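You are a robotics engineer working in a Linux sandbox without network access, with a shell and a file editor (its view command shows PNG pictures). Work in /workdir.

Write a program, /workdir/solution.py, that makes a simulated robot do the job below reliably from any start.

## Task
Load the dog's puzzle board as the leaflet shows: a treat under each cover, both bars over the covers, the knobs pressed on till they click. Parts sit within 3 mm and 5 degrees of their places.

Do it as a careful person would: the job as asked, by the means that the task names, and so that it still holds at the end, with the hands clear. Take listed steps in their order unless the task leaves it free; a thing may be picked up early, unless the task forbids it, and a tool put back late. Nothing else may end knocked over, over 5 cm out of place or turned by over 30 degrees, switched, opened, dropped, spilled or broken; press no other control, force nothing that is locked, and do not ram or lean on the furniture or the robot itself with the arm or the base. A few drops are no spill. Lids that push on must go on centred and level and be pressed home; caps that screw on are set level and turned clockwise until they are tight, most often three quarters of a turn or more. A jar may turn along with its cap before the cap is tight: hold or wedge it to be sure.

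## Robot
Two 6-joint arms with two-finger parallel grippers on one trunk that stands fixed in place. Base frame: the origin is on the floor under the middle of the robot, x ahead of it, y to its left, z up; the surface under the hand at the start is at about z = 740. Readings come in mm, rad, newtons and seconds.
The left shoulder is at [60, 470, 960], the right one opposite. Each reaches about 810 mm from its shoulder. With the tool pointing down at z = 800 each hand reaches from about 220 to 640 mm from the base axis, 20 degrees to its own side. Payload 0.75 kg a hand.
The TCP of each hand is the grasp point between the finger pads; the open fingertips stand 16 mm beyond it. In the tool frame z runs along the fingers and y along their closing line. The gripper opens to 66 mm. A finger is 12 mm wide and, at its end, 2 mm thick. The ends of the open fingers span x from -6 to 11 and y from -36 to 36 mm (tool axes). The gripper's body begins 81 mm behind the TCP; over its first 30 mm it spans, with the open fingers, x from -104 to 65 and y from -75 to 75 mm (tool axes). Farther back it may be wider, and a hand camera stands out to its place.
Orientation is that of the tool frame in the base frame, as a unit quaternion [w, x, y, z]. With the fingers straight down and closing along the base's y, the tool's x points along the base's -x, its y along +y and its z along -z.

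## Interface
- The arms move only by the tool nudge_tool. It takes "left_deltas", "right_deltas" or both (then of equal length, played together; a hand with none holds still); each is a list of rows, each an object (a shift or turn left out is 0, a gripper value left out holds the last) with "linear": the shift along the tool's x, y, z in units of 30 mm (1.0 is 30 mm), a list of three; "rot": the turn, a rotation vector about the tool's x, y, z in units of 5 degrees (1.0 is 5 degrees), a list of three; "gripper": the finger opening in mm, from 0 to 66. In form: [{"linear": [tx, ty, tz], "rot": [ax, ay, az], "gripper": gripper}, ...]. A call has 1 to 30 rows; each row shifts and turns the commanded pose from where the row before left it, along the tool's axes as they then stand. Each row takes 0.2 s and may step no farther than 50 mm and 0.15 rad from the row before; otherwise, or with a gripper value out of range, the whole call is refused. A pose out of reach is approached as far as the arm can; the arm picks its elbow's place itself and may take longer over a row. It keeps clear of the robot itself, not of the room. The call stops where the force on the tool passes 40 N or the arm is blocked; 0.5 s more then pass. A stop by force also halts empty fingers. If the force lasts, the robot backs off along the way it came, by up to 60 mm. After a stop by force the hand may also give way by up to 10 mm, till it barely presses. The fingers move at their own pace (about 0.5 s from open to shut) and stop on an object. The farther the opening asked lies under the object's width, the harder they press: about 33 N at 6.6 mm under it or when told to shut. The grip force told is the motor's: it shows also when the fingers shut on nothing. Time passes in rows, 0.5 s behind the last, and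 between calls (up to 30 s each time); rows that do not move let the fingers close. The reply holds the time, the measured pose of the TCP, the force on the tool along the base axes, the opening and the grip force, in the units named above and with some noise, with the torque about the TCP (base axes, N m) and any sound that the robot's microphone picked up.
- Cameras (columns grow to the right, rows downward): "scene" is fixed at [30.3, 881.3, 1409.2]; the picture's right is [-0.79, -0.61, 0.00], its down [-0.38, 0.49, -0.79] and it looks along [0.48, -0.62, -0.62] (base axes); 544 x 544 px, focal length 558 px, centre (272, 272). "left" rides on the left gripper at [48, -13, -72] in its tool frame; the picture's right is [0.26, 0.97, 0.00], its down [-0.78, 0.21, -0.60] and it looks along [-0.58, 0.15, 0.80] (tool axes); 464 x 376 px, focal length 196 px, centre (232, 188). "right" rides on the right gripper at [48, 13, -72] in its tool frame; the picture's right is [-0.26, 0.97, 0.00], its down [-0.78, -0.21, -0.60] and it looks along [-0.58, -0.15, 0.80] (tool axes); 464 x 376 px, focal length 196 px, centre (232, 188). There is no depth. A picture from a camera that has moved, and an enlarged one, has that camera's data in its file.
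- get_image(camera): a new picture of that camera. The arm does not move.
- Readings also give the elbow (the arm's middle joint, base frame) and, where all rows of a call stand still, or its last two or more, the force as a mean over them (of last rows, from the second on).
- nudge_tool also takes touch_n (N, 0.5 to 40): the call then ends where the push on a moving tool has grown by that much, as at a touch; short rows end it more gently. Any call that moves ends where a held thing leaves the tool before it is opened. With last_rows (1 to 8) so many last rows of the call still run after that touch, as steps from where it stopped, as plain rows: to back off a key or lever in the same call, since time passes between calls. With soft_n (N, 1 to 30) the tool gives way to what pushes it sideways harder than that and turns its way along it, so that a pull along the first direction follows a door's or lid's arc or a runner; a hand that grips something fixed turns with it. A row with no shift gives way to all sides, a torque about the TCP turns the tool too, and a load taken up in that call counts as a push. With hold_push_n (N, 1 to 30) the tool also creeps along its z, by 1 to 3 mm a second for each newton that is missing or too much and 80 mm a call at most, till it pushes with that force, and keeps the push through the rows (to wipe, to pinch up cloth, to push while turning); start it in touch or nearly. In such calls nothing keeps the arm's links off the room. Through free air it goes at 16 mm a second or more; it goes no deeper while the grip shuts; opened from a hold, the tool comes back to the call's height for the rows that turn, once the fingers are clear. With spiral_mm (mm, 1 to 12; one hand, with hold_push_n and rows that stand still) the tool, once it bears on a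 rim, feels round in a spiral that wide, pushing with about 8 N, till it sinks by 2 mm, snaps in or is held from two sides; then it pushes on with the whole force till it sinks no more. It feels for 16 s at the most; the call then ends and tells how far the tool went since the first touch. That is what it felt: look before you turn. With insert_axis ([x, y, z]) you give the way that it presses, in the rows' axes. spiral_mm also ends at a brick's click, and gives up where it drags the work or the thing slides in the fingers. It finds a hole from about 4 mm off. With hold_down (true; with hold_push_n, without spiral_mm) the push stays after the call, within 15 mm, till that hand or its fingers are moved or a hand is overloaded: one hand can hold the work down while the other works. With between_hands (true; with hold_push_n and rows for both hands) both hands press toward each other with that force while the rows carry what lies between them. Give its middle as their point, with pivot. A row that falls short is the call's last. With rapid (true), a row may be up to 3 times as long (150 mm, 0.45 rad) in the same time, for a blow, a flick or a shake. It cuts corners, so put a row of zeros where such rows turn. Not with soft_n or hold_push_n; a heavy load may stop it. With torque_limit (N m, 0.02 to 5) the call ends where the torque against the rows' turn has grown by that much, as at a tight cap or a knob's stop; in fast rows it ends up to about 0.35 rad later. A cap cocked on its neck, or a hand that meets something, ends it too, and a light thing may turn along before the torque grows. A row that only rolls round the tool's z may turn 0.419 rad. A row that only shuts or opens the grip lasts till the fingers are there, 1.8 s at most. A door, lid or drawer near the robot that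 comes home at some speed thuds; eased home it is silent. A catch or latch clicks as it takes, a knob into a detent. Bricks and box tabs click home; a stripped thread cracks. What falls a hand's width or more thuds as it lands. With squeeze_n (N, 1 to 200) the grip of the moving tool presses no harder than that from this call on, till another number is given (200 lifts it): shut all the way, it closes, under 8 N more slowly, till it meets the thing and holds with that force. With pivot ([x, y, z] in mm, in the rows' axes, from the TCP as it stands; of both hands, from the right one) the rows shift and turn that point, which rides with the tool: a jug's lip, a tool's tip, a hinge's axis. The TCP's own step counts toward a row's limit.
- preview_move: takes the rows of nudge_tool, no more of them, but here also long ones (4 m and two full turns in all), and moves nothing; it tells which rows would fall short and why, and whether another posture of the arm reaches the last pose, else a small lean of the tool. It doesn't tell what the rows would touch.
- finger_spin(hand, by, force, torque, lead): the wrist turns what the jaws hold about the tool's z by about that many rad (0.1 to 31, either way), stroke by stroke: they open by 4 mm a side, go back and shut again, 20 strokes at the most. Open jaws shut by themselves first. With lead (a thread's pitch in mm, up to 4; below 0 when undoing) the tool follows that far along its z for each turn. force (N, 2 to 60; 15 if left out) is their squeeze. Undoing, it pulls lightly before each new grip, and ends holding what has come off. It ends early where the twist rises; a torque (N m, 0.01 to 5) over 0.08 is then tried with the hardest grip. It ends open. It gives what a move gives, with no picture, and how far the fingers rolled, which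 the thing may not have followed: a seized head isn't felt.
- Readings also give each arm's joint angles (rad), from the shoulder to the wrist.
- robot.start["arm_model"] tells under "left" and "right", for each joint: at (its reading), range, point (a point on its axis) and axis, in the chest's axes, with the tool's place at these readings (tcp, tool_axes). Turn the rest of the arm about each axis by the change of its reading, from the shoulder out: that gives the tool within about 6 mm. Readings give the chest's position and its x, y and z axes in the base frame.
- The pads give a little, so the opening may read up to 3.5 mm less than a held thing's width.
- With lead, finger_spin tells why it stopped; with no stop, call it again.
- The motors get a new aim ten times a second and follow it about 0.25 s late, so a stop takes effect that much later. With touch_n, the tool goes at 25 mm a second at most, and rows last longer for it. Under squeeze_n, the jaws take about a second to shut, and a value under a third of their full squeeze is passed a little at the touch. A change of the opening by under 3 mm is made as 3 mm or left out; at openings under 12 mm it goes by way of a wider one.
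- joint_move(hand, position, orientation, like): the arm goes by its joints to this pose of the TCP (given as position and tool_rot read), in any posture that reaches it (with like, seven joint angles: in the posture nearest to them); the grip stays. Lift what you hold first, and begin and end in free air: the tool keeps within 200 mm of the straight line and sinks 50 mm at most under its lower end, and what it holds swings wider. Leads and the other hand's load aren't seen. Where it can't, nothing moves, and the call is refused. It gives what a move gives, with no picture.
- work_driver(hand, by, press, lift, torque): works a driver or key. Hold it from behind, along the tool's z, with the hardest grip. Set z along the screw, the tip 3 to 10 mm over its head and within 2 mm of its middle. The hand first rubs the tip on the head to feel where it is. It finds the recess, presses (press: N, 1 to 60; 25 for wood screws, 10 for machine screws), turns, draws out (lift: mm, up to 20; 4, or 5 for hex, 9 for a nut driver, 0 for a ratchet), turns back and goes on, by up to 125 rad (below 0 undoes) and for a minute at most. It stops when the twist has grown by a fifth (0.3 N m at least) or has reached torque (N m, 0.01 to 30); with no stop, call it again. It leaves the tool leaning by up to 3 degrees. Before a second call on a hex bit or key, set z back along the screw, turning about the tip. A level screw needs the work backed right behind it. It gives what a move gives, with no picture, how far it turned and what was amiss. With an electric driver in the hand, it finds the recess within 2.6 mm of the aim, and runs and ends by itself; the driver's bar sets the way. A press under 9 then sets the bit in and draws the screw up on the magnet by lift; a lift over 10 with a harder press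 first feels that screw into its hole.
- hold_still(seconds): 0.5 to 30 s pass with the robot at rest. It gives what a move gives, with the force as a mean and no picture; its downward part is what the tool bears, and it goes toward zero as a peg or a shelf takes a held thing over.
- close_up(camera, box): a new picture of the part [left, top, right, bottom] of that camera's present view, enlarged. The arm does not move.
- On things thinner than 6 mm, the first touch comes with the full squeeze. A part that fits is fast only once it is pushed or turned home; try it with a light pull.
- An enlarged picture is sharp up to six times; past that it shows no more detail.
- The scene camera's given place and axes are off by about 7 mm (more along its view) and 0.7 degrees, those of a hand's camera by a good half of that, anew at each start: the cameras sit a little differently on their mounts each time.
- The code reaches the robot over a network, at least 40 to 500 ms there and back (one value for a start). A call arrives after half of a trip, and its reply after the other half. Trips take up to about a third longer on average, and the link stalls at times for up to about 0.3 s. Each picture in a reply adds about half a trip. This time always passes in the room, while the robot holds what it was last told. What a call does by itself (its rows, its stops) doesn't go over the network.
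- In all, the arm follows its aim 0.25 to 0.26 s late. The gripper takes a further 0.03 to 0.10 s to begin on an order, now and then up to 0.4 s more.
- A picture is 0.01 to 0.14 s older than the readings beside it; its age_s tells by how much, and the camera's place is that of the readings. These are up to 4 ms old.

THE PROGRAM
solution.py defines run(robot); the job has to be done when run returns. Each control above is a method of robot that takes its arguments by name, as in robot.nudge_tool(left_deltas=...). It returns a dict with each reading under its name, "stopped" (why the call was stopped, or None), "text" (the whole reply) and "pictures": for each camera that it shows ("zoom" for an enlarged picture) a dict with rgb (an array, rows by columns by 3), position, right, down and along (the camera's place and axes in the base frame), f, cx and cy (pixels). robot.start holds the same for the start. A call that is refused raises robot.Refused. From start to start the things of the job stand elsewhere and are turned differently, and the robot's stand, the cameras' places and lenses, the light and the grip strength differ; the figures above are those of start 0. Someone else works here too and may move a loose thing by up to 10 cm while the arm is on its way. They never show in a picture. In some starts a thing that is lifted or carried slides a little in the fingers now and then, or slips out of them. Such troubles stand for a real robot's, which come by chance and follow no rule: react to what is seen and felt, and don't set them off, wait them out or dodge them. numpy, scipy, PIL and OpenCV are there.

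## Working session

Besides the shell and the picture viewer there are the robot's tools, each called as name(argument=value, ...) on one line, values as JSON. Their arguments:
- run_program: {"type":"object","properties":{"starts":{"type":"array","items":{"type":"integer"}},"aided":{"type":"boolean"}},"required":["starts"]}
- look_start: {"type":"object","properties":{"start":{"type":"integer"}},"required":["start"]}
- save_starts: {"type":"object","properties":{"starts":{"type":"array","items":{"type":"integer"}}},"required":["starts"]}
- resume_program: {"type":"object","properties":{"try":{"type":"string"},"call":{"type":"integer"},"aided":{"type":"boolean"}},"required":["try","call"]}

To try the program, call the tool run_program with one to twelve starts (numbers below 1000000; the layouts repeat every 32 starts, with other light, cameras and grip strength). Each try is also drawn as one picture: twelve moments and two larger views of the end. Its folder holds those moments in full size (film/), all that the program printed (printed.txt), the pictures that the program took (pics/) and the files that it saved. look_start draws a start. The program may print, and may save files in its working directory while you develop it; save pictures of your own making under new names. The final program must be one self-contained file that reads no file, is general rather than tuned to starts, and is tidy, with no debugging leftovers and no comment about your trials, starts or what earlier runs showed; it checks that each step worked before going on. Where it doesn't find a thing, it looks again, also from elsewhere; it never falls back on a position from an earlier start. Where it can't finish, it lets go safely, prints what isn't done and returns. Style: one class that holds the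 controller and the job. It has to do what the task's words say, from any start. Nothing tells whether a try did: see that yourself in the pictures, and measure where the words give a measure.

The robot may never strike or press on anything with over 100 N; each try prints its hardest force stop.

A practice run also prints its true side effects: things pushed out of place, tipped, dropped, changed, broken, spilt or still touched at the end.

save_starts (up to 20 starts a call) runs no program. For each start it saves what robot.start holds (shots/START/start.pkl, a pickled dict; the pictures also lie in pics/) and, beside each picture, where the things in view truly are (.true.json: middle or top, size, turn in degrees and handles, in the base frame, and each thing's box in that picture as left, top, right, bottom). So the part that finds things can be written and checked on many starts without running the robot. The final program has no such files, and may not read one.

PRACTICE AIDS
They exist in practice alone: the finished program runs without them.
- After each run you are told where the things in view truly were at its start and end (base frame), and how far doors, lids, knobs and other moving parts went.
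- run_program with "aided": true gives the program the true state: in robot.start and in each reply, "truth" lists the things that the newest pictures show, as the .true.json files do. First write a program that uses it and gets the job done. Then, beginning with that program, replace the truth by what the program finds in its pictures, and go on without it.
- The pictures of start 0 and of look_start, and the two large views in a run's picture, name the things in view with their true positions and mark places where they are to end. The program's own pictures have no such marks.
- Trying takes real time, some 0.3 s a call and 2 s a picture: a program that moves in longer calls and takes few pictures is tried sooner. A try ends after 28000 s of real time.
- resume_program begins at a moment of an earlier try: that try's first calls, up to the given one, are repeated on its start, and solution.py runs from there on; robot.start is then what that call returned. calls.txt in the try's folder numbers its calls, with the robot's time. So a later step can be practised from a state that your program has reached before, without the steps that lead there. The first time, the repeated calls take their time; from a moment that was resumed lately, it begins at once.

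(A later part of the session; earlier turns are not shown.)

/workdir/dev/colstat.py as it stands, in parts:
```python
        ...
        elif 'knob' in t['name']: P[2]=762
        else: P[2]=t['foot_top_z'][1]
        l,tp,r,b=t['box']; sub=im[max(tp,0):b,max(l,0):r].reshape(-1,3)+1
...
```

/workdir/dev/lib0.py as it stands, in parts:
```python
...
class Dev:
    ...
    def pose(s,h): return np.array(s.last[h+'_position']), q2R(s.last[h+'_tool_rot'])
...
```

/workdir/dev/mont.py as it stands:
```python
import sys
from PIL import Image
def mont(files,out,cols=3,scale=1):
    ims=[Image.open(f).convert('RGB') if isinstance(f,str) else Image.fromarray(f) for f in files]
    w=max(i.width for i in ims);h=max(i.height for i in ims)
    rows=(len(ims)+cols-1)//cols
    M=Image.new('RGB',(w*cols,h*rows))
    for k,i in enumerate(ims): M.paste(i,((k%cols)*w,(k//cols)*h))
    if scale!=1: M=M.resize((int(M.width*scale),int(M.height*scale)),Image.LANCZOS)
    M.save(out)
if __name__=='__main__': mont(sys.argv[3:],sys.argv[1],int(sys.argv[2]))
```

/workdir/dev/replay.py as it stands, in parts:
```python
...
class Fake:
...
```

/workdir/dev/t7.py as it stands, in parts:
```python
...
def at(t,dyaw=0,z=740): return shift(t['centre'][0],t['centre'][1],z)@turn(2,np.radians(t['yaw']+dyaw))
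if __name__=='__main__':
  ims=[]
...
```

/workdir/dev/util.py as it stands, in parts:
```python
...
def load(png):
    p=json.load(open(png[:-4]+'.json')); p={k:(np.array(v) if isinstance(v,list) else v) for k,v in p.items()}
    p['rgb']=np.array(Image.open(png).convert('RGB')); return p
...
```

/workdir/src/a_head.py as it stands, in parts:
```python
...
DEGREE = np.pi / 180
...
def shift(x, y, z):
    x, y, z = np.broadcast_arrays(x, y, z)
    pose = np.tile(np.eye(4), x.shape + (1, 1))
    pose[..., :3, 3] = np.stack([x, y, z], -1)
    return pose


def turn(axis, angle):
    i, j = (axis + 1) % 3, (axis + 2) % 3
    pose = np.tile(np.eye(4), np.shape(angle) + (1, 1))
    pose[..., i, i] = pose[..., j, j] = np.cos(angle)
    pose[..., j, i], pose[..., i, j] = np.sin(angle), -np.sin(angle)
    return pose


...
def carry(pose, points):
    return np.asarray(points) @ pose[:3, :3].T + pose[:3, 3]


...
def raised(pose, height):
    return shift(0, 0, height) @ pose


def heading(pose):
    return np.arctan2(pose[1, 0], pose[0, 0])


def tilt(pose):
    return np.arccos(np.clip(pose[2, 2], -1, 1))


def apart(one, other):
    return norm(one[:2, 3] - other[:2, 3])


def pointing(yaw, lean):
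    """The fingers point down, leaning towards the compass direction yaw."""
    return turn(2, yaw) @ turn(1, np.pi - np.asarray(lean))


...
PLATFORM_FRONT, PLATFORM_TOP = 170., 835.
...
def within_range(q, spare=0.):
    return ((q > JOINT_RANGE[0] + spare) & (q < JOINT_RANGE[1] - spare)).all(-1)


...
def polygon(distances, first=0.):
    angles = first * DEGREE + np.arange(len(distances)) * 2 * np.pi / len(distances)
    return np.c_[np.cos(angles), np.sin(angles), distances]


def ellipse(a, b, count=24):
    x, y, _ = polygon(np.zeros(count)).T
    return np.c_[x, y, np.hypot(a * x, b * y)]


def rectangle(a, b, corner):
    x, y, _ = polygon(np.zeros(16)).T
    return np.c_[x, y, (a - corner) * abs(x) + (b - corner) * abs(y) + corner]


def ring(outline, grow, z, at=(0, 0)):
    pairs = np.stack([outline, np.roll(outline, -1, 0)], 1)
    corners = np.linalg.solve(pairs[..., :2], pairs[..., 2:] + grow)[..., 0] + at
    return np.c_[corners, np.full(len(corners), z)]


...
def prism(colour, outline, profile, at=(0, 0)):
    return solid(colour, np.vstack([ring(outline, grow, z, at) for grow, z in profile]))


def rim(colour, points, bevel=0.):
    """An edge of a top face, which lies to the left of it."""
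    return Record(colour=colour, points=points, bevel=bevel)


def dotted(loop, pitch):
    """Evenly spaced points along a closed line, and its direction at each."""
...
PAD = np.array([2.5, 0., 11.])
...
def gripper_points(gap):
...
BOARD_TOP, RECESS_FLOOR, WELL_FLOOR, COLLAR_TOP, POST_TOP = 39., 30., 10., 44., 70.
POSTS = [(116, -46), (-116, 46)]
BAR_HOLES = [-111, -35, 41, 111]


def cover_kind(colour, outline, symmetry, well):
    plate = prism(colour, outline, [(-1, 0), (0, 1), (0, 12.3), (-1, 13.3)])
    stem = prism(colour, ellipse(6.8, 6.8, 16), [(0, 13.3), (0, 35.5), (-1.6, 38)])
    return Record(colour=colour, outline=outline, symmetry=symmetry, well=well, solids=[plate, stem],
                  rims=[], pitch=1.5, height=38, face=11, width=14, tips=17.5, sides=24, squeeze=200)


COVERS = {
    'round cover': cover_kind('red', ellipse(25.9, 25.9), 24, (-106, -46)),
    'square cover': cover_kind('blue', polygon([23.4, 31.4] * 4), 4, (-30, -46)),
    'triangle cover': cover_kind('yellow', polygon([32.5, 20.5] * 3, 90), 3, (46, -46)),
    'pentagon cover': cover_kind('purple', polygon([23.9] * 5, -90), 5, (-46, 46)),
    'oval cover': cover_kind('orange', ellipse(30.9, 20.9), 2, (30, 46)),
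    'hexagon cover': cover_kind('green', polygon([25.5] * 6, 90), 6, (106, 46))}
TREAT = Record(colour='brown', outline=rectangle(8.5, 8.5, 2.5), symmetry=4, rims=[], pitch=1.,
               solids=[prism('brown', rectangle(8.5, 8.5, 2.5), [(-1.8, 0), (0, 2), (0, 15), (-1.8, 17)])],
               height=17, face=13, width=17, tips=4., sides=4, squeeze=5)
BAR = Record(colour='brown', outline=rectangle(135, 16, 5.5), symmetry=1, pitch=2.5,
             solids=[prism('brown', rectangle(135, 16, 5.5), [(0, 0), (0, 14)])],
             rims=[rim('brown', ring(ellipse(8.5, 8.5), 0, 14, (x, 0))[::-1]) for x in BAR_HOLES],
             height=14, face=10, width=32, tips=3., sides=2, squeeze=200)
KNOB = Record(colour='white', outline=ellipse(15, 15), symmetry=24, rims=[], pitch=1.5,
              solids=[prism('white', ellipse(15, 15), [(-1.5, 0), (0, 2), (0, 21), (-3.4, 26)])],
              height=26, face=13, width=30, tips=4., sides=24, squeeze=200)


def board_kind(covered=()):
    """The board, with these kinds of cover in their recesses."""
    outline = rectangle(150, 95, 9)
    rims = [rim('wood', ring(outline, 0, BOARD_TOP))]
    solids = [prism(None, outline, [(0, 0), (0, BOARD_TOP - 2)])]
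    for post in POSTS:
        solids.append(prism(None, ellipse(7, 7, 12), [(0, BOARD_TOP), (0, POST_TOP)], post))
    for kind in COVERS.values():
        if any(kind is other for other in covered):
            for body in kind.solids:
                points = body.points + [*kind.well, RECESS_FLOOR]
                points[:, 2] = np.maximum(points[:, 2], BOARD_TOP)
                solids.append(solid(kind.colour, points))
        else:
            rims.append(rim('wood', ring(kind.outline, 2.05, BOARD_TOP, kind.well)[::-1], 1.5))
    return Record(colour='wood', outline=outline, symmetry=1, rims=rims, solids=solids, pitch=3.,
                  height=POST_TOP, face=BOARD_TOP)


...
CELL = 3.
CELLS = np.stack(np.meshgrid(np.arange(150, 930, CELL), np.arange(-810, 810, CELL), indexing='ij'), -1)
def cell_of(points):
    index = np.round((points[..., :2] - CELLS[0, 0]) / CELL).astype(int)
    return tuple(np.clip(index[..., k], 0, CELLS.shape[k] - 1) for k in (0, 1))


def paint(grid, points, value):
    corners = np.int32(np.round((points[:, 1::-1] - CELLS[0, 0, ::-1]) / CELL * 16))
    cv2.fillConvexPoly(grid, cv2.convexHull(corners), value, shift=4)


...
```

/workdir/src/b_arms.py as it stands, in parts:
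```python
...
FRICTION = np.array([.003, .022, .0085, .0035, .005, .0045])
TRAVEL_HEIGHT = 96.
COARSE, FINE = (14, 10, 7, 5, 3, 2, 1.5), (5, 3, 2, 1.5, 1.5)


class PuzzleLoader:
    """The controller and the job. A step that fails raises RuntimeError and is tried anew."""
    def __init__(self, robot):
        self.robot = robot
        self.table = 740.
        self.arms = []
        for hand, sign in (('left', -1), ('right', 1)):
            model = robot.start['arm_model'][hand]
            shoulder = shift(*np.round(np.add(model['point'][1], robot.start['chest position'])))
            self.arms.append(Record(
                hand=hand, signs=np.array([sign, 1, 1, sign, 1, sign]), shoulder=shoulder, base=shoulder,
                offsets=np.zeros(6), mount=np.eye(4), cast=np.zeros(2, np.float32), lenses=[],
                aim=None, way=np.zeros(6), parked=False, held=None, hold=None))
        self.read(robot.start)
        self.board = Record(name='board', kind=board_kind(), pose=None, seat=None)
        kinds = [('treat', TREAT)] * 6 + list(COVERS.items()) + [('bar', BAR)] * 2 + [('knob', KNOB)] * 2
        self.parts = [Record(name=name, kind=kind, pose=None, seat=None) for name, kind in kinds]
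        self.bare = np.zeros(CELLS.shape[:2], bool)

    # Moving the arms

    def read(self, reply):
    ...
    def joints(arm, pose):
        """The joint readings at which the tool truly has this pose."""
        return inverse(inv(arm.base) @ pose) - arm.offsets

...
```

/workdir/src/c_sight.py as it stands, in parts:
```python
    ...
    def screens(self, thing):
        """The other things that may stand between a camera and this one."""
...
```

```bash
cd /workdir && python3 - <<'E'
import re
s=open('src/a_head.py').read()
old=s[s.index("def cover_kind("):s.index("def board_kind(")]
new='''def cover_kind(colour, outline, symmetry, well):
    plate = prism(colour, outline, [(-1, 0), (0, 1), (0, 12.3), (-1, 13.3)])
    stem = prism(colour, ellipse(6.8, 6.8, 16), [(0, 13.3), (0, 35.5), (-1.6, 38)])
    return Record(colour=colour, outline=outline, symmetry=symmetry, solids=[plate, stem], rims=[],
                  pitch=1.5, height=38, face=11, width=14, tips=18., sides=24, squeeze=200,
                  well=well, seats=[shift(*well, RECESS_FLOOR)], entry=9., release=0.)


# A kind tells how a part looks (face: the height at which it is sought), how it is gripped (tips: the
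# fingertips' height on it), and how far above its seat it begins to enter and is let go.
COVERS = {
    'round cover': cover_kind('red', ellipse(25.9, 25.9), 24, (-106, -46)),
    'square cover': cover_kind('blue', polygon([23.4, 31.4] * 4), 4, (-30, -46)),
    'triangle cover': cover_kind('yellow', polygon([32.5, 20.5] * 3, 90), 3, (46, -46)),
    'pentagon cover': cover_kind('purple', polygon([23.9] * 5, -90), 5, (-46, 46)),
    'oval cover': cover_kind('orange', ellipse(30.9, 20.9), 2, (30, 46)),
    'hexagon cover': cover_kind('green', polygon([25.5] * 6, 90), 6, (106, 46))}
WELLS = [kind.well for kind in COVERS.values()]
TREAT = Record(colour='brown', outline=rectangle(8.5, 8.5, 2.5), symmetry=4, rims=[],
               solids=[prism('brown', rectangle(8.5, 8.5, 2.5), [(-1.8, 0), (0, 2), (0, 15), (-1.8, 17)])],
               pitch=1., height=17, face=13, width=17, tips=6., sides=4, squeeze=4,
               seats=[shift(*well, WELL_FLOOR) for well in WELLS], entry=24., release=16.5)
BAR = Record(colour='brown', outline=rectangle(135, 16, 5.5), symmetry=1,
             solids=[prism('brown', rectangle(135, 16, 5.5), [(0, 0), (0, 14)])],
             rims=[rim('brown', ring(ellipse(8.5, 8.5), 0, 14, hole)[::-1]) for hole in BAR_HOLES],
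             pitch=2.5, height=14, face=10, width=32, tips=3., sides=2, squeeze=200,
             seats=[turn(2, yaw) @ shift(5, -46, COLLAR_TOP) for yaw in (0, np.pi)], entry=26., release=0.)
KNOB = Record(colour='white', outline=ellipse(15, 15), symmetry=24, rims=[],
              solids=[prism('white', ellipse(15, 15), [(-1.5, 0), (0, 2), (0, 21), (-3.4, 26)])],
              pitch=1.5, height=26, face=13, width=30, tips=6., sides=24, squeeze=200,
              seats=[shift(*post, COLLAR_TOP + BAR.height) for post in POSTS], entry=12., release=0.)


'''
s=s.replace(old,new).replace("BAR_HOLES = [-111, -35, 41, 111]","BAR_HOLES = [(-111, 0), (-35, 0), (41, 0), (111, 0)]")
open('src/a_head.py','w').write(s)
E
cat > src/d_plan.py <<'E'
    # Planning

    def relief(self, without=None):
        """How high the known things stand on each cell of the map, with a margin."""
        heights = np.float32(CELLS[..., 0] < PLATFORM_FRONT + 6) * np.float32(PLATFORM_TOP - self.table)
        held = [arm.held for arm in self.arms]
        bodies = [carry(thing.pose, body.points) for thing in self.screens(without)
                  if not any(thing is other for other in held) for body in thing.kind.solids]
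        for points in sorted(bodies, key=lambda points: points[:, 2].max()):
            paint(heights, points, points[:, 2].max() - self.table + 4)
        return cv2.dilate(heights, np.ones((3, 3)))

    def room(self, without=None):
        """How far each cell is from the nearest one that is not known to be free table."""
        free = self.bare.astype(np.uint8)
        if without:
            paint(free, carry(without.pose, ring(without.kind.outline, 20, 0)), 1)
        free = cv2.morphologyEx(free, cv2.MORPH_CLOSE, np.ones((4, 4)))
        free[self.relief(without) > 0] = 0
        return CELL * cv2.distanceTransform(np.pad(free, 1), cv2.DIST_L2, 5)[1:-1, 1:-1]

    def clear(self, heights, points):
        return (points[:, 2] - self.table > heights[cell_of(points)]).all()

    def strain(self, arm, poses):
        """How awkward it is to come down to each of these tool poses; infinite out of reach."""
        q = self.joints(arm, poses)
        reached = within_range(q, .04) & within_range(self.joints(arm, raised(poses, 80)), -.04)
        cost = (((1.15 - q[..., 2]).clip(0) / .4) ** 2 + ((.7 - q[..., 4]).clip(0) / .3) ** 2
                + (q[..., 3] / 1.2) ** 2 + (q[..., 5] / 2.4) ** 4)
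        return np.where(reached, cost, np.inf)

    @staticmethod
    def fingertips_at(height, yaw, lean):
        """The tool pose whose pads are over the origin and whose lowest tip is at that height."""
        return (shift(0, 0, height + 6.5 * np.cos(lean) + 5.5 * abs(np.sin(lean)))
                @ pointing(yaw, lean) @ shift(*-PAD))

    def vacancies(self, kind):
        taken = [part.seat for part in self.parts if part.kind is kind and part.seat is not None]
        return [seat for seat in kind.seats if all(apart(seat, other) > 20 for other in taken)]

    def fittings(self, kind):
        """Every pose on the board in which this kind of part is still wanted."""
        return np.array([seat @ turn(2, 2 * np.pi * k / kind.symmetry)
                         for seat in self.vacancies(kind) for k in range(kind.symmetry)])

    def stopovers(self, part):
        """Free places on the table, and how awkward it is to take the part on from each."""
        kind = part.kind
        grasps = self.fingertips_at(kind.tips, *self.approaches(kind, STEEPEST))
        goals = (self.board.pose @ self.fittings(kind))[:, None] @ grasps
        able = [arm for arm in self.arms if np.isfinite(self.strain(arm, goals)).any()]
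        spots = CELLS[::8, ::8].reshape(-1, 2)
        onward = np.min([abs(norm(spots - arm.shoulder[:2, 3], axis=1) - 420) / 50 for arm in able],
                        0, initial=9) ** 2 if able else np.full(len(spots), np.inf)
        usable = onward < 7
        yaws = np.arange(0, 2 * np.pi / kind.symmetry, 30 * DEGREE)
        places = (shift(*spots[usable].T, self.table)[:, None] @ turn(2, yaws)).reshape(-1, 4, 4)
        edge = dotted(ring(kind.outline, 0, 0), 15)[0]
        room = self.room(part)[cell_of(edge @ places[:, :3, :3].swapaxes(1, 2) + places[:, None, :3, 3])].min(1)
        cost = np.where(room > 16, np.repeat(onward[usable], len(yaws)) + (40 / room.clip(1)) ** 2, np.inf)
        best = np.argsort(cost)[:60]
        return places[best], cost[best]

    @staticmethod
    def approaches(kind, steepest):
        yaws, leans = np.meshgrid(np.arange(kind.sides) * 2 * np.pi / kind.sides,
                                  np.arange(-20, steepest + 1, 5) * DEGREE)
        return yaws.ravel(), leans.ravel()

    def choose_grasp(self, part, places, extra, steepest):
        """The easiest way to grip the part so that it can be set down at one of these places."""
        kind = part.kind
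        yaws, leans = self.approaches(kind, steepest)
        grasps = self.fingertips_at(kind.tips, yaws, leans)
        costs = np.full((len(self.arms), len(grasps), len(places)), np.inf)
        for arm, own in zip(self.arms, costs):
            first = self.strain(arm, part.pose @ grasps) + (leans / .3) ** 2
            first += self.dice.random(len(first)) * part.setbacks
            able = np.isfinite(first)
            own[able] = first[able, None] + 2 * self.strain(arm, places @ grasps[able, None]) + extra
        heights = self.relief(part)
        gaps = [(gap, gripper_points(gap)) for gap in (kind.width + 22, kind.width + 10)]
        body = gaps[1][1][gaps[1][1][:, 2] < -15]
        for _ in range(400):
            side, k, place = np.unravel_index(costs.argmin(), costs.shape)
            if np.isinf(costs[side, k, place]):
                break
            gap = next((gap for gap, points in gaps
                        if self.clear(heights, carry(part.pose @ grasps[k], points))), None)
            if gap is None:
                costs[:, k] = np.inf
            elif self.clear(heights, carry(raised(places[place], kind.release) @ grasps[k], body)):
                return Record(arm=self.arms[side], grasp=grasps[k], gap=gap, cost=costs[side, k, place])
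            else:
                costs[:, k, place] = np.inf
        return None

    def choose_place(self, arm, places, extra):
        """The index of the easiest of these places for what the arm holds, or None."""
        goals = raised(places, arm.held.kind.release) @ inv(arm.hold)
        costs = 2 * self.strain(arm, goals) + extra
        heights, points = self.relief(), gripper_points(arm.gap + 10)
        return next((k for k in np.argsort(costs) if np.isfinite(costs[k])
                     and self.clear(heights, carry(goals[k], points[points[:, 2] < -15]))), None)

    def remoteness(self, thing, poses):
        """How far the board's seats, or a bar's middle, lie beyond easy reach at these poses."""
        shoulders = np.array([arm.shoulder[:2, 3] for arm in self.arms])
        if thing is not self.board:
            return (norm(poses[..., None, :2, 3] - shoulders, axis=-1).min(-1) - 480).clip(0)
        seats = np.array(WELLS + POSTS) @ poses[..., :2, :2].swapaxes(-1, -2) + poses[..., None, :2, 3]
        return norm((norm(seats[..., None, :] - shoulders, axis=-1) - 590).clip(0), axis=(-1, -2)) / 2

    def choose_drag(self, thing, holes, tips):
        """The straight pull by one of the holes that leaves the thing nearest, by a free way."""
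        room, heights, points = self.room(thing), self.relief(thing), gripper_points(0)
        edge = dotted(ring(thing.kind.outline, 0, 0), 12)[0]
        gyration = thing.kind.outline[0, 2]
        angles = np.arange(0, 2 * np.pi, 10 * DEGREE)
        steps = 8 * np.c_[np.cos(angles), np.sin(angles), 0 * angles]
        least = np.minimum(room[cell_of(carry(thing.pose, edge))].min() - 2, 14)
        pulls = []
        for hole in holes:
            start = carry(thing.pose, [*hole, 0])
            yaws, free = np.full(len(steps), heading(thing.pose)), np.ones(len(steps), bool)
            for count in range(1, 42):
                lever = turn(2, yaws)[:, :3, :2] @ hole
                yaws = yaws + np.cross(lever, steps)[:, 2] / (gyration ** 2 + norm(hole) ** 2)
                poses = shift(*(start + count * steps).T) @ turn(2, yaws) @ shift(*-np.array(hole), 0)
                outlines = edge @ poses[:, :3, :3].swapaxes(1, 2) + poses[:, None, :3, 3]
                free &= room[cell_of(outlines)].min(1) > least
                costs = self.remoteness(thing, poses) + .2 * count
                pulls += [(costs[k], hole, start, count * steps[k]) for k in np.flatnonzero(free)]
        leans = np.arange(0, 46, 5) * DEGREE
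        for cost, hole, start, way in sorted(pulls, key=lambda pull: pull[0])[::3]:
            if cost > self.remoteness(thing, thing.pose) - 10:
                break
            for arm in sorted(self.arms, key=lambda arm: norm(start - arm.shoulder[:3, 3])):
                yaw = np.arctan2(*(start - arm.shoulder[:3, 3])[1::-1])
                tools = shift(*start) @ self.fingertips_at(tips, yaw, leans)
                efforts = self.strain(arm, tools) + self.strain(arm, shift(*way) @ tools) + (leans / .4) ** 2
                tool = tools[efforts.argmin()]
                if np.isfinite(efforts.min()) and all(
                        self.clear(heights, carry(shift(*way * share) @ tool, points))
                        for share in np.linspace(0, 1, 12)):
                    return Record(arm=arm, grasp=inv(thing.pose) @ tool, way=way)
        return None

E
python3 - <<'E'
s=open('/workdir/src/b_arms.py').read()
s=s.replace("TRAVEL_HEIGHT = 96.\n","TRAVEL_HEIGHT = 96.\nSTEEPEST = 30  # degrees of lean with which a part is still fitted\n")
s=s.replace("pose=None, seat=None) for name, kind in kinds]","pose=None, seat=None, setbacks=0) for name, kind in kinds]")
s=s.replace("        self.bare = np.zeros(CELLS.shape[:2], bool)\n","        self.bare = np.zeros(CELLS.shape[:2], bool)\n        self.dice = np.random.default_rng(0)\n")
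open('/workdir/src/b_arms.py','w').write(s)
E
cat > dev/p1.py <<'E'
exec(open('dev/replay.py').read())
import json,time
def world(s):
    d=PuzzleLoader(Fake())
    things=[]
    for f in sorted(__import__('glob').glob(f'shots/{s}/pics/*true.json')):
        for t in json.load(open(f))['things']:
            if not any(norm(np.subtract(t['centre'],u['centre']))<3 for u in things): things.append(t)
    for t in things:
        P=shift(*t['centre'][:2],t['foot_top_z'][0])@turn(2,t['yaw']*DEGREE)
        n=t['name'].replace('dog ','').replace('lock ','').replace('puzzle ','')
        c=[p for p in [d.board]+d.parts if p.name==n and p.pose is None]
        if c: c[0].pose=P
    d.table=d.board.pose[2,3]
    bare=np.uint8((CELLS[...,0]>172)&(CELLS[...,0]<850)&(CELLS[...,1]>-480)&(CELLS[...,1]<720)&~((CELLS[...,0]>735)&(abs(CELLS[...,1])<205)))
    for p in [d.board]+d.parts:
        if p.pose is not None: paint(bare,carry(p.pose,ring(p.kind.outline,30 if p.kind is TREAT else 5,0)),0)
    d.bare=bare>0
    for a in d.arms: a.gap=30
    return d
def simdrag(thing,pl):
    hole=(pl.grasp@np.r_[PAD,1])[:2]; start=carry(thing.pose,[*hole,0]); yaw=heading(thing.pose); n=40
    for k in range(n):
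        lever=turn(2,yaw)[:3,:2]@hole; yaw+=np.cross(lever,pl.way/n)[2]/(thing.kind.outline[0,2]**2+norm(hole)**2)
    return shift(*(start+pl.way))@turn(2,yaw)@shift(*-hole,0)
def free(d,p):
    b=np.uint8(d.bare); paint(b,carry(p.pose,ring(p.kind.outline,8,0)),1); d.bare=b>0
if __name__=='__main__':
  for s in range(16):
    d=world(s); t=time.time()
    out=f'{s} board {d.board.pose[:2,3]} {heading(d.board.pose)/DEGREE:.0f} r={d.remoteness(d.board,d.board.pose):.0f}'
    for _ in range(3):
        pl=d.choose_drag(d.board,WELLS,20)
        if not pl: break
        free(d,d.board); d.board.pose=simdrag(d.board,pl)
        out+=f' | {pl.arm.hand[0]} lean {180-tilt(pl.grasp)/DEGREE:.0f} {norm(pl.way):.0f}mm -> {d.board.pose[:2,3].round()} {heading(d.board.pose)/DEGREE:.0f} r={d.remoteness(d.board,d.board.pose):.0f}'
    print(out,f'{time.time()-t:.1f}s'); out='    '; t=time.time()
    for p in d.parts:
        if p.pose is None: out+=f' {p.name[:3]}:?'; continue
        F=d.fittings(p.kind)
        pl=d.choose_grasp(p,d.board.pose@F,0,STEEPEST); out+=f' {p.name[:3]}:'
        if pl is None:
            places,extra=d.stopovers(p)
            pl=d.choose_grasp(p,places,extra,50)
            out+='S'
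            if pl is None: out+='!!!NONE'; continue
            pl.arm.held,pl.arm.hold=p,inv(pl.grasp); k=d.choose_place(pl.arm,places,extra); pl.arm.held=None
            out+=f'{pl.arm.hand[0]}{180-tilt(pl.grasp)/DEGREE:.0f}>'
            free(d,p); p.pose=places[k]
            pl=d.choose_grasp(p,d.board.pose@F,0,STEEPEST)
            if pl is None: out+='!!!NONE'; continue
        out+=f'{pl.arm.hand[0]}{180-tilt(pl.grasp)/DEGREE:.0f}({pl.cost:.0f})'
        pl.arm.held,pl.arm.hold=p,inv(pl.grasp); k=d.choose_place(pl.arm,d.board.pose@F,0); pl.arm.held=None
        free(d,p); p.seat=F[k]
    print(out,f'{time.time()-t:.1f}s')
E
python3 dev/p1.py
```

```text
0 board [469. 145.] -33 r=228 | l lean 0 168mm -> [360.  62.] -10 r=75 | l lean 0 16mm -> [353.  52.] -8 r=64 0.2s
     tre:r0(0) tre:r0(0) tre:r10(0) tre:r20(2) tre:r25(4) tre:S!!!NONE rou:l10(1) squ:Sl40>r0(0) tri:l15(1) pen:l0(0) ova:l5(0) hex:l5(0) bar:r20(3) bar:S!!!NONE kno:l0(0) kno:? 0.1s
1 board [465.  49.] -27 r=145 | l lean 0 144mm -> [349.  10.] -7 r=47 0.1s
     tre:r0(0) tre:r0(0) tre:r0(0) tre:r10(1) tre:r15(2) tre:r25(4) rou:l5(0) squ:Sl35>l5(0) tri:l15(1) pen:l0(0) ova:l0(0) hex:l10(2) bar:r0(0) bar:r10(5) kno:l20(3) kno:? 0.1s
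2 board [527. -41.] 4 r=209 | r lean 20 184mm -> [359.   3.] -12 r=53 0.1s
     tre:r0(0) tre:r0(0) tre:r5(0) tre:r10(1) tre:r15(1) tre:r25(3) rou:l0(0) squ:l5(0) tri:Sl45>l15(2) pen:l0(0) ova:l10(1) hex:l15(1) bar:r15(1) bar:S!!!NONE kno:l0(0) kno:? 0.1s
3 board [540.  58.] -90 r=231 | l lean 5 240mm -> [308. 107.] -81 r=114 | l lean 0 64mm -> [321.  51.] -74 r=67 0.2s
     tre:r0(0) tre:r0(0) tre:r10(0) tre:r10(1) tre:r20(3) tre:r25(5) rou:l5(0) squ:l0(0) tri:l0(0) pen:l5(0) ova:l0(0) hex:l15(1) bar:r5(0) bar:Sr5>r20(4) kno:Sl35>l0(0) kno:? 0.1s
4 board [398. -10.] 107 r=94 | r lean 0 120mm -> [294.   1.] 92 r=42 0.1s
     tre:r0(0) tre:r0(0) tre:r0(0) tre:r0(0) tre:r10(1) tre:r15(1) rou:l20(3) squ:l5(1) tri:l5(0) pen:l10(0) ova:Sl40>l0(0) hex:l0(0) bar:S!!!NONE bar:r0(0) kno:l0(0) kno:? 0.1s
5 board [451. -32.] -76 r=138 | r lean 0 168mm -> [303. -18.] -96 r=46 0.1s
     tre:r0(0) tre:r5(0) tre:r5(0) tre:r10(1) tre:r15(1) tre:r20(4) rou:l10(1) squ:l0(0) tri:l5(0) pen:l5(0) ova:l10(1) hex:l25(4) bar:r5(0) bar:r0(0) kno:l30(4) kno:? 0.1s
6 board [554.  65.] -99 r=250 | r lean 25 240mm -> [398.  55.] -142 r=112 | r lean 10 40mm -> [368.  35.] -146 r=80 | l lean 10 16mm -> [365.  22.] -149 r=68 0.1s
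     tre:r5(0) tre:r10(1) tre:r5(0) tre:r20(2) tre:r20(2) tre:? rou:l0(0) squ:l0(0) tri:l5(0) pen:l10(1) ova:l25(3) hex:l10(1) bar:r10(0) bar:r15(2) kno:l0(0) kno:l20(2) 0.1s
7 board [465. -26.] 0 r=139 | r lean 15 128mm -> [352.  24.] -9 r=50 0.1s
     tre:r5(0) tre:r0(0) tre:r10(1) tre:r15(1) tre:r25(3) tre:r25(5) rou:l0(0) squ:l5(0) tri:l25(3) pen:l0(0) ova:l15(1) hex:l10(1) bar:r5(1) bar:Sr0>r25(9) kno:l0(0) kno:? 0.1s
8 board [373.  99.] 90 r=137 | l lean 0 72mm -> [307.  82.] 96 r=92 0.1s
     tre:r0(0) tre:r0(0) tre:r15(1) tre:r15(1) tre:r30(6) tre:r30(6) rou:l10(1) squ:l0(0) tri:l25(5) pen:l5(0) ova:l30(7) hex:l0(0) bar:r25(3) bar:r10(1) kno:l25(3) kno:? 0.1s
9 board [514. -34.] 10 r=192 | r lean 20 176mm -> [350.   7.] -3 r=48 0.1s
     tre:r0(0) tre:r0(0) tre:r0(0) tre:r10(0) tre:r15(2) tre:r30(5) rou:l0(0) squ:Sl35>l5(0) tri:l15(1) pen:l0(0) ova:l0(0) hex:l15(1) bar:r0(0) bar:r15(2) kno:l30(4) kno:? 0.1s
10 board [464.  16.] -161 r=137 | r lean 0 144mm -> [342.  11.] -179 r=44 0.1s
     tre:r0(0) tre:r0(0) tre:r0(0) tre:r10(0) tre:r15(2) tre:r30(5) rou:l5(0) squ:l0(0) tri:l5(0) pen:l15(2) ova:l20(3) hex:l0(0) bar:r5(0) bar:r10(3) kno:l10(1) kno:? 0.1s
11 board [534.   5.] 171 r=209 | l lean 10 192mm -> [357.  20.] -170 r=56 0.1s
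     tre:r0(0) tre:r5(0) tre:r5(1) tre:r10(1) tre:r20(3) tre:S!!!NONE rou:l5(0) squ:l0(0) tri:l25(4) pen:Sl35>r5(0) ova:l5(0) hex:l5(0) bar:r5(0) bar:r15(2) kno:l0(0) kno:? 0.1s
12 board [495.  70.] -100 r=195 | l lean 0 200mm -> [307.  49.] -83 r=66 | l lean 10 64mm -> [289.  -5.] -91 r=40 0.1s
     tre:r0(0) tre:r0(0) tre:r0(0) tre:r0(0) tre:r10(1) tre:r15(1) rou:S!!!NONE squ:l5(0) tri:l5(0) pen:l0(0) ova:l10(0) hex:l20(3) bar:r15(1) bar:r0(0) kno:l20(2) kno:? 0.1s
13 board [489.  40.] -164 r=169 | r lean 15 160mm -> [345.   6.] 180 r=45 0.1s
     tre:r0(0) tre:r5(0) tre:r0(0) tre:r5(1) tre:r15(2) tre:r25(5) rou:Sl50>l5(0) squ:l20(3) tri:l0(0) pen:l15(1) ova:l10(0) hex:l0(0) bar:r5(0) bar:r10(2) kno:l15(2) kno:? 0.1s
14 board [489.  38.] 10 r=167 | r lean 5 152mm -> [348.  -4.] 1 r=47 0.1s
     tre:r0(0) tre:r0(0) tre:r0(0) tre:r5(0) tre:r15(1) tre:r25(5) rou:l5(0) squ:Sl35>l10(1) tri:l15(3) pen:l0(0) ova:l15(1) hex:l10(0) bar:r20(3) bar:r15(2) kno:l0(0) kno:? 0.1s
15 board [461.  -1.] -170 r=131 | r lean 5 128mm -> [347.  14.] 175 r=46 0.1s
     tre:r0(0) tre:r0(0) tre:r0(0) tre:r10(1) tre:r15(2) tre:r30(5) rou:l10(0) squ:l0(0) tri:l0(0) pen:l15(1) ova:l5(0) hex:Sl45>l0(0) bar:r0(0) bar:r15(3) kno:l15(2) kno:? 0.1s
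```

```bash
cd /workdir && cat > dev/p2.py <<'E'
__name__='x'
exec(open('dev/p1.py').read())
ims=[]
for s in map(int,sys.argv[1:]):
    d=world(s)
    im=np.uint8(np.dstack([d.bare*120]*3)); im[d.relief()>0]=(60,60,160); im=cv2.resize(im,None,fx=1,fy=1)
    def draw(P,c):
        pts=carry(P,ring(d.board.kind.outline,0,0)); cv2.polylines(im,[np.int32((pts[:,1::-1]-CELLS[0,0,::-1])/CELL)],True,c)
    for k in range(4):
        pl=d.choose_drag(d.board,WELLS,20)
        if not pl: break
        free(d,d.board); d.board.pose=simdrag(d.board,pl); draw(d.board.pose,[(255,0,0),(255,255,0),(0,255,0),(0,255,255)][k])
    ims.append(np.ascontiguousarray(im[::-1,::-1][:,20:460]))
mont(ims,'tmp/a.png',3,1.1)
E
python3 dev/p2.py 0 3 6 8 12 4
```

```text
(no output)
```

View /workdir/tmp/a.png

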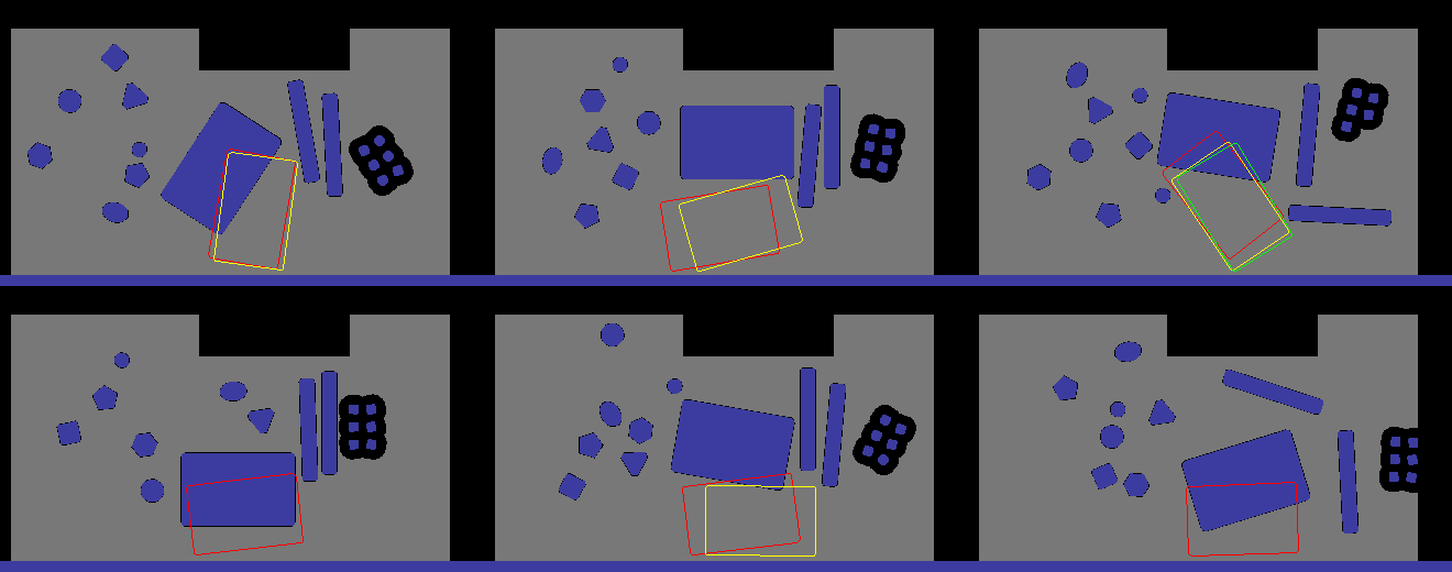

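```bash
cd /workdir && cat > dev/p3.py <<'E'
__name__='x'
exec(open('dev/p1.py').read())
for s in range(16):
    d=world(s); L=[]
    for p in d.parts:
        if p.pose is not None: L.append((round(min(apart(p.pose,a.shoulder) for a in d.arms)),p.name[:4],tuple(int(v) for v in p.pose[:2,3])))
    L.sort(); print(s,L[::-1][:4],L[0])
E
python3 dev/p3.py; python3 -c "
import pickle,numpy as np
s=pickle.load(open('/workdir/shots/0/start.pkl','rb')); print(s['arm_model']['left']['range'])"
```

```text
0 [(712, 'squa', (771, 435)), (642, 'bar', (570, -80)), (610, 'tria', (664, 383)), (599, 'roun', (653, 558))] (291, 'oval', (349, 434))
1 [(703, 'squa', (751, 341)), (652, 'knob', (710, 416)), (576, 'roun', (614, 312)), (536, 'bar', (546, -244))] (243, 'hexa', (278, 362))
2 [(719, 'tria', (773, 379)), (710, 'bar', (768, -417)), (615, 'bar', (614, -204)), (606, 'oval', (662, 400))] (375, 'pent', (419, 361))
3 [(698, 'knob', (752, 377)), (593, 'hexa', (653, 452)), (564, 'bar', (555, -200)), (560, 'roun', (593, 299))] (281, 'pent', (341, 467))
4 [(707, 'oval', (749, 312)), (696, 'bar', (639, -83)), (588, 'pent', (648, 481)), (576, 'tria', (579, 221))] (346, 'trea', (406, -461))
5 [(679, 'knob', (672, 176)), (644, 'trea', (703, -430)), (623, 'trea', (678, -389)), (602, 'trea', (662, -455))] (377, 'hexa', (431, 401))
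6 [(663, 'oval', (723, 451)), (637, 'knob', (668, 279)), (635, 'trea', (675, -312)), (611, 'trea', (661, -358))] (302, 'pent', (343, 364))
7 [(670, 'tria', (690, 241)), (634, 'trea', (693, -441)), (612, 'trea', (672, -484)), (612, 'oval', (604, 190))] (364, 'pent', (420, 416))
8 [(682, 'oval', (641, 112)), (668, 'knob', (726, 416)), (667, 'tria', (565, 35)), (607, 'bar', (536, -93))] (339, 'roun', (370, 333))
9 [(692, 'squa', (747, 385)), (683, 'knob', (672, 166)), (625, 'hexa', (644, 247)), (543, 'trea', (603, -463))] (337, 'roun', (365, 327))
10 [(643, 'oval', (702, 499)), (597, 'knob', (654, 409)), (578, 'bar', (562, -183)), (571, 'tria', (597, 276))] (302, 'bar', (322, -319))
11 [(693, 'pent', (750, 408)), (667, 'tria', (708, 313)), (580, 'bar', (569, -192)), (564, 'roun', (582, 256))] (337, 'trea', (390, -401))
12 [(739, 'roun', (795, 398)), (642, 'knob', (655, 228)), (606, 'bar', (565, -135)), (532, 'bar', (522, -206))] (323, 'squa', (381, 508))
13 [(730, 'roun', (777, 332)), (652, 'squa', (712, 495)), (630, 'knob', (648, 243)), (578, 'oval', (624, 342))] (325, 'trea', (375, -389))
14 [(699, 'squa', (759, 468)), (647, 'bar', (625, -155)), (614, 'oval', (662, 350)), (580, 'trea', (593, -241))] (281, 'tria', (301, 325))
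15 [(724, 'hexa', (766, 311)), (627, 'knob', (661, 292)), (565, 'trea', (625, -453)), (564, 'trea', (620, -406))] (404, 'bar', (377, -219))
[[-3.05433, 3.05433], [-1.81514, 1.22173], [0.0, 0.0], [0.03491, 3.10669], [-3.05433, 3.05433], [-1.8326, 2.19911], [-3.05433, 3.05433]]
```

```bash
cd /workdir && python3 - <<'E'
s=open('src/d_plan.py').read()
a=s.index("    def stopovers(")
b=s.index("    @staticmethod\n    def approaches")
s=s[:a]+'''    def stopovers(self, part):
        """Free places on the table, and how awkward it is to take the part on from each."""
        kind = part.kind
        grasps = self.fingertips_at(kind.tips, *self.approaches(kind, STEEPEST))
        goals = (self.board.pose @ self.fittings(kind))[:, None] @ grasps
        able = [arm for arm in self.arms if np.isfinite(self.strain(arm, goals)).any()] or self.arms
        places = shift(*self.dice.uniform([220, -480], [680, 700], (5000, 2)).T, self.table)
        places = places @ turn(2, self.dice.uniform(-np.pi, np.pi, len(places)))
        reach = np.min([norm((places - arm.shoulder)[:, :2, 3], axis=1) for arm in able], 0)
        edge = dotted(ring(kind.outline, 0, 0), 15)[0]
        room = self.room(part)[cell_of(edge @ places[:, :3, :3].swapaxes(1, 2) + places[:, None, :3, 3])].min(1)
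        usable = np.flatnonzero(room > 20)[:500]
        return places[usable], ((reach[usable] - 420) / 50) ** 2 + (45 / room[usable]) ** 2

'''+s[b:]
a=s.index("    def remoteness(")
s=s[:a]+'''    def remoteness(self, thing, middles, facings):
        """How far the board's seats, or a bar's middle, lie beyond easy reach."""
        shoulders = np.array([flat(arm.shoulder)[0] for arm in self.arms])
        if thing is not self.board:
            return (abs(np.subtract.outer(middles, shoulders)).min(-1) - 480).clip(0)
        seats = np.multiply.outer(np.array(WELLS + POSTS) @ [1, 1j], facings) + middles
        return norm((abs(np.subtract.outer(seats, shoulders)) - 590).clip(0), axis=(0, -1)) / 2

    def choose_drag(self, thing, holes, tips):
        """The pull by one of the holes that, with another to follow, leaves the thing nearest."""
        room, heights, points = self.room(thing), self.relief(thing), gripper_points(0)
        holes = np.array(holes) @ [1, 1j]
        now = self.remoteness(thing, *flat(thing.pose))
        first = slides(thing.kind, holes, *np.atleast_1d(*flat(thing.pose)), room)
        costs = self.remoteness(thing, first.middle, first.facing) + abs(first.way) / 40
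        tried = self.dice.permutation(np.argsort(costs)[:600])[:120]
        second = slides(thing.kind, holes, first.middle[tried], first.facing[tried], room)
        np.minimum.at(costs, tried[second.origin], self.remoteness(thing, second.middle, second.facing) + 10
                      + (abs(first.way[tried[second.origin]]) + abs(second.way)) / 40)
        leans = np.arange(0, 46, 5) * DEGREE
        for k in np.argsort(costs)[:(costs < now - 10).sum()]:
            start = carry(thing.pose, [first.hole[k].real, first.hole[k].imag, 0])
            way = np.array([first.way[k].real, first.way[k].imag, 0])
            for arm in sorted(self.arms, key=lambda arm: norm(start - arm.shoulder[:3, 3])):
                yaw = np.arctan2(*(start - arm.shoulder[:3, 3])[1::-1])
                tools = shift(*start) @ self.fingertips_at(tips, yaw, leans)
                efforts = self.strain(arm, tools) + self.strain(arm, shift(*way) @ tools) + (leans / .3) ** 2
                tool = tools[efforts.argmin()]
                if np.isfinite(efforts.min()) and all(
                        self.clear(heights, carry(shift(*way * share) @ tool, points))
                        for share in np.linspace(0, 1, 12)):
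                    return Record(arm=arm, grasp=inv(thing.pose) @ tool, way=way)
        return None

'''
open('src/d_plan.py','w').write(s)
s=open('src/a_head.py').read()
s=s.replace('''def apart(one, other):''','''def flat(pose):
    """A pose's place and heading on the table, as complex numbers."""
    return complex(*pose[:2, 3]), np.exp(1j * heading(pose))


def apart(one, other):''')
s=s.rstrip('\n')+'''


def slides(kind, holes, middles, facings, room):
    """Where straight pulls by each hole can bring a thing from these flat poses, by a free way."""
    edge = dotted(ring(kind.outline, 0, 0), 16)[0][:, :2] @ [1, 1j]

    def clearance(middle, facing):
        points = middle[:, None] + facing[:, None] * edge
        return room[cell_of(np.stack([points.real, points.imag], -1))].min(1)

    steps = 10 * np.exp(1j * np.arange(0, 360, 15) * DEGREE)
    origin, hole, step = (grid.ravel() for grid in np.meshgrid(np.arange(len(middles)), holes, steps))
    least = np.minimum(clearance(middles, facings) - 1, 12)
    middle, facing, ends = middles[origin], facings[origin], []
    for count in range(1, 31):
        lever = facing * hole
        facing = facing * np.exp(1j * (lever.conj() * step).imag / (kind.outline[0, 2] ** 2 + abs(hole) ** 2))
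        middle = middle + lever + step - facing * hole
        free = clearance(middle, facing) > least[origin].clip(0)
        origin, hole, step, middle, facing = (row[free] for row in (origin, hole, step, middle, facing))
        ends.append((origin, hole, count * step, middle, facing))
    return Record(**dict(zip(('origin', 'hole', 'way', 'middle', 'facing'), map(np.concatenate, zip(*ends)))))


'''
open('src/a_head.py','w').write(s)
s=open('dev/p1.py').read()
s=s.replace("d.remoteness(d.board,d.board.pose)","d.remoteness(d.board,*flat(d.board.pose))").replace("range(3)","range(5)").replace("extra,50)","extra,55)")
s=s.replace("""            if pl is None: out+='!!!NONE'; continue
            pl.arm.held,pl.arm.hold=p,inv(pl.grasp); k=d.choose_place(pl.arm,places""","""            if pl is None and p.kind is BAR:
                pl=d.choose_drag(p,BAR_HOLES,4)
                if pl:
                    free(d,p); p.pose=simdrag(p,pl); out+=f'DRAG{pl.arm.hand[0]}{180-tilt(pl.grasp)/DEGREE:.0f},{norm(pl.way):.0f}>'
                    pl=d.choose_grasp(p,d.board.pose@F,0,STEEPEST); out+='ok' if pl else 'again'
                    continue
            if pl is None: out+='!!!NONE'; continue
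            pl.arm.held,pl.arm.hold=p,inv(pl.grasp); k=d.choose_place(pl.arm,places""")
open('dev/p1.py','w').write(s)
E
python3 dev/p1.py
```

```text
0 board [469. 145.] -33 r=228 | l lean 0 40mm -> [490. 122.] -27 r=224 | l lean 0 200mm -> [344.  39.] 1 r=54 0.7s
     tre:r0(0) tre:r0(0) tre:r5(0) tre:r15(1) tre:r20(3) tre:Sr40>l0(0) rou:l10(1) squ:Sl40>l0(0) tri:l15(1) pen:l0(0) ova:l5(0) hex:l5(0) bar:r20(3) bar:r25(5) kno:l0(0) kno:? 0.1s
1 board [465.  49.] -27 r=145 | l lean 0 130mm -> [357.  24.] -9 r=53 0.4s
     tre:r0(0) tre:r0(0) tre:r5(0) tre:r15(1) tre:r20(3) tre:r30(5) rou:l5(0) squ:Sl35>l5(0) tri:l10(1) pen:l0(0) ova:l0(0) hex:l10(2) bar:r0(0) bar:Sr0>r30(9) kno:l20(3) kno:? 0.1s
2 board [527. -41.] 4 r=209 | r lean 20 190mm -> [355.  19.] -10 r=51 0.3s
     tre:r0(0) tre:r0(0) tre:r5(0) tre:r15(1) tre:r20(2) tre:r25(5) rou:l0(0) squ:l5(0) tri:Sl45>l15(1) pen:l0(0) ova:l10(1) hex:l10(1) bar:r15(1) bar:SDRAGr45,10>again kno:l0(0) kno:? 0.1s
3 board [540.  58.] -90 r=231 | l lean 15 160mm -> [422. 124.] -68 r=180 | l lean 0 140mm -> [311.  49.] -78 r=65 0.5s
     tre:r0(0) tre:r0(0) tre:r10(0) tre:r10(1) tre:r25(3) tre:r25(4) rou:l5(0) squ:l0(0) tri:l0(0) pen:l5(0) ova:l0(0) hex:l15(1) bar:r5(0) bar:Sr0>r20(3) kno:Sl35>l0(0) kno:? 0.1s
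4 board [398. -10.] 107 r=94 | r lean 0 130mm -> [288.  12.] 90 r=41 0.4s
     tre:r0(0) tre:r0(0) tre:r0(0) tre:r0(0) tre:r10(1) tre:r15(2) rou:l20(2) squ:l5(0) tri:l5(0) pen:l10(0) ova:Sl40>l0(0) hex:l0(0) bar:SDRAGr25,110>ok bar:r0(0) kno:l0(0) kno:? 0.2s
5 board [451. -32.] -76 r=138 | r lean 0 170mm -> [305.  -4.] -97 r=45 0.3s
     tre:r0(0) tre:r5(0) tre:r5(0) tre:r15(1) tre:r20(2) tre:r20(4) rou:l10(1) squ:l0(0) tri:l0(0) pen:l5(0) ova:l10(0) hex:l25(3) bar:r5(0) bar:r0(0) kno:l30(4) kno:? 0.1s
6 board [554.  65.] -99 r=250 | r lean 25 280mm -> [369.  48.] -148 r=89 | l lean 5 90mm -> [441.  84.] -158 r=158 | l lean 15 160mm -> [341.  -9.] -180 r=44 0.5s
     tre:r5(0) tre:r10(1) tre:r5(0) tre:r20(2) tre:r15(1) tre:? rou:l10(0) squ:l0(0) tri:l5(0) pen:l15(2) ova:l25(4) hex:l5(0) bar:r5(0) bar:r10(2) kno:l0(0) kno:l25(3) 0.1s
7 board [465. -26.] 0 r=139 | r lean 10 120mm -> [357.  12.] -9 r=51 0.3s
     tre:r5(0) tre:r0(0) tre:r10(1) tre:r10(1) tre:r20(2) tre:r25(4) rou:l0(0) squ:l5(0) tri:l25(3) pen:l0(0) ova:l15(1) hex:l10(1) bar:r5(1) bar:r20(7) kno:l0(0) kno:? 0.1s
8 board [373.  99.] 90 r=137 | r lean 10 70mm -> [326. 124.] 79 r=142 | l lean 0 60mm -> [307.  71.] 84 r=87 | l lean 0 60mm -> [288.  17.] 89 r=43 0.3s
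     tre:r0(0) tre:r0(0) tre:r0(0) tre:r5(0) tre:r15(1) tre:r20(2) rou:l20(2) squ:l5(0) tri:l25(5) pen:l5(0) ova:l30(7) hex:l0(0) bar:r15(1) bar:r10(1) kno:l25(3) kno:? 0.1s
9 board [514. -34.] 10 r=192 | r lean 20 180mm -> [348.  22.] -1 r=49 0.5s
     tre:r0(0) tre:r0(0) tre:r5(0) tre:r10(1) tre:r20(2) tre:r30(6) rou:l0(0) squ:Sl35>r0(0) tri:l10(1) pen:l0(0) ova:l0(0) hex:l15(1) bar:r0(0) bar:r15(4) kno:l30(4) kno:? 0.1s
10 board [464.  16.] -161 r=137 | r lean 10 130mm -> [347.  11.] -176 r=47 0.4s
     tre:r0(0) tre:r0(0) tre:r5(0) tre:r10(0) tre:r15(2) tre:r30(7) rou:l5(0) squ:l0(0) tri:l5(0) pen:l15(2) ova:l20(3) hex:l5(0) bar:r5(0) bar:r10(3) kno:l10(1) kno:? 0.1s
11 board [534.   5.] 171 r=209 | l lean 25 190mm -> [360.  -5.] -169 r=52 0.3s
     tre:r0(0) tre:r5(0) tre:r5(0) tre:r5(0) tre:r15(2) tre:Sr35>l5(0) rou:l10(0) squ:l0(0) tri:l25(4) pen:Sl35>l15(2) ova:l10(1) hex:l10(1) bar:r5(0) bar:r10(1) kno:l0(0) kno:? 0.1s
12 board [495.  70.] -100 r=195 | l lean 0 160mm -> [382.  93.] -74 r=129 | l lean 5 140mm -> [289.   8.] -90 r=41 0.5s
     tre:r0(0) tre:r0(0) tre:r0(0) tre:r0(0) tre:r10(1) tre:r15(1) rou:S!!!NONE squ:l5(0) tri:l0(0) pen:l0(0) ova:l5(0) hex:l20(2) bar:r15(1) bar:r0(0) kno:l20(2) kno:? 0.1s
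13 board [489.  40.] -164 r=169 | r lean 5 160mm -> [345.  14.] -179 r=46 0.5s
     tre:r0(0) tre:r5(0) tre:r0(0) tre:r10(1) tre:r15(2) tre:r30(6) rou:Sl50>l5(0) squ:l20(3) tri:l0(0) pen:l15(1) ova:l10(0) hex:l0(0) bar:r5(0) bar:r15(3) kno:l15(2) kno:? 0.1s
14 board [489.  38.] 10 r=167 | r lean 10 160mm -> [346. -10.] -4 r=48 0.5s
     tre:r0(0) tre:r0(0) tre:r0(0) tre:r5(0) tre:r15(1) tre:r20(3) rou:l5(0) squ:Sl35>l10(1) tri:l20(3) pen:l0(0) ova:l15(1) hex:l10(1) bar:r20(3) bar:r10(2) kno:l0(0) kno:? 0.1s
15 board [461.  -1.] -170 r=131 | r lean 15 120mm -> [349.   8.] 179 r=47 0.3s
     tre:r0(0) tre:r0(0) tre:r0(0) tre:r10(0) tre:r15(2) tre:r30(5) rou:l10(0) squ:l0(0) tri:l0(0) pen:l15(1) ova:l5(0) hex:Sl45>l0(0) bar:r0(0) bar:r15(2) kno:l15(2) kno:? 0.1s
```

```bash
cd /workdir && cat > dev/p4.py <<'E'
__name__='x'
exec(open('dev/p1.py').read())
d=world(12); p=d.parts[6]; print(p.pose[:3,3])
y,l=d.approaches(p.kind,55); G=d.fingertips_at(p.kind.tips,y,l); a=d.arms[0]
P=p.pose@G; q=d.joints(a,P); q2=d.joints(a,raised(P,80))
for k in np.argsort(-q[:,2])[:8]: print(y[k]/DEGREE,l[k]/DEGREE,q[k],q2[k],d.strain(a,P[k]),d.clear(d.relief(p),carry(P[k],gripper_points(24))))
print([(o.name,o.pose[:2,3]) for o in d.parts if o.pose is not None])
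E
python3 dev/p4.py; python3 dev/p2.py 2 12
```

```text
[795. 398. 740.]
180.0 55.0 [-0.12  1.17  0.86  0.51  0.17 -0.57] [-0.12  1.01  0.91  0.31  0.28 -0.36] inf True
165.0 55.0 [-0.04  1.18  0.83 -0.83  0.26  0.95] [-0.04  1.02  0.88 -0.59  0.35  0.7 ] inf True
180.0 50.0 [-0.12  1.19  0.76  0.24  0.33 -0.3 ] [-0.12  1.04  0.78  0.18  0.45 -0.23] inf True
195.0 55.0 [-0.2   1.23  0.73  0.95  0.44 -1.17] [-0.2   1.07  0.78  0.79  0.52 -0.98] inf True
165.0 50.0 [-0.05  1.21  0.73 -0.48  0.39  0.6 ] [-0.05  1.06  0.75 -0.37  0.5   0.48] inf True
150.0 55.0 [ 0.03  1.29  0.61 -0.95  0.58  1.21] [ 0.03  1.12  0.68 -0.83  0.64  1.07] inf True
195.0 50.0 [-0.19  1.27  0.61  0.67  0.54 -0.88] [-0.19  1.11  0.64  0.57  0.64 -0.76] inf True
180.0 45.0 [-0.12  1.25  0.6   0.14  0.51 -0.2 ] [-0.12  1.11  0.61  0.12  0.65 -0.17] inf True
[('treat', array([ 478., -299.])), ('treat', array([ 455., -341.])), ('treat', array([ 520., -322.])), ('treat', array([ 496., -364.])), ('treat', array([ 562., -346.])), ('treat', array([ 538., -388.])), ('round cover', array([795., 398.])), ('square cover', array([381., 508.])), ('triangle cover', array([449., 338.])), ('pentagon cover', array([494., 460.])), ('oval cover', array([579., 403.])), ('hexagon cover', array([534., 321.])), ('bar', array([ 565., -135.])), ('bar', array([ 522., -206.])), ('knob', array([655., 228.]))]
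```

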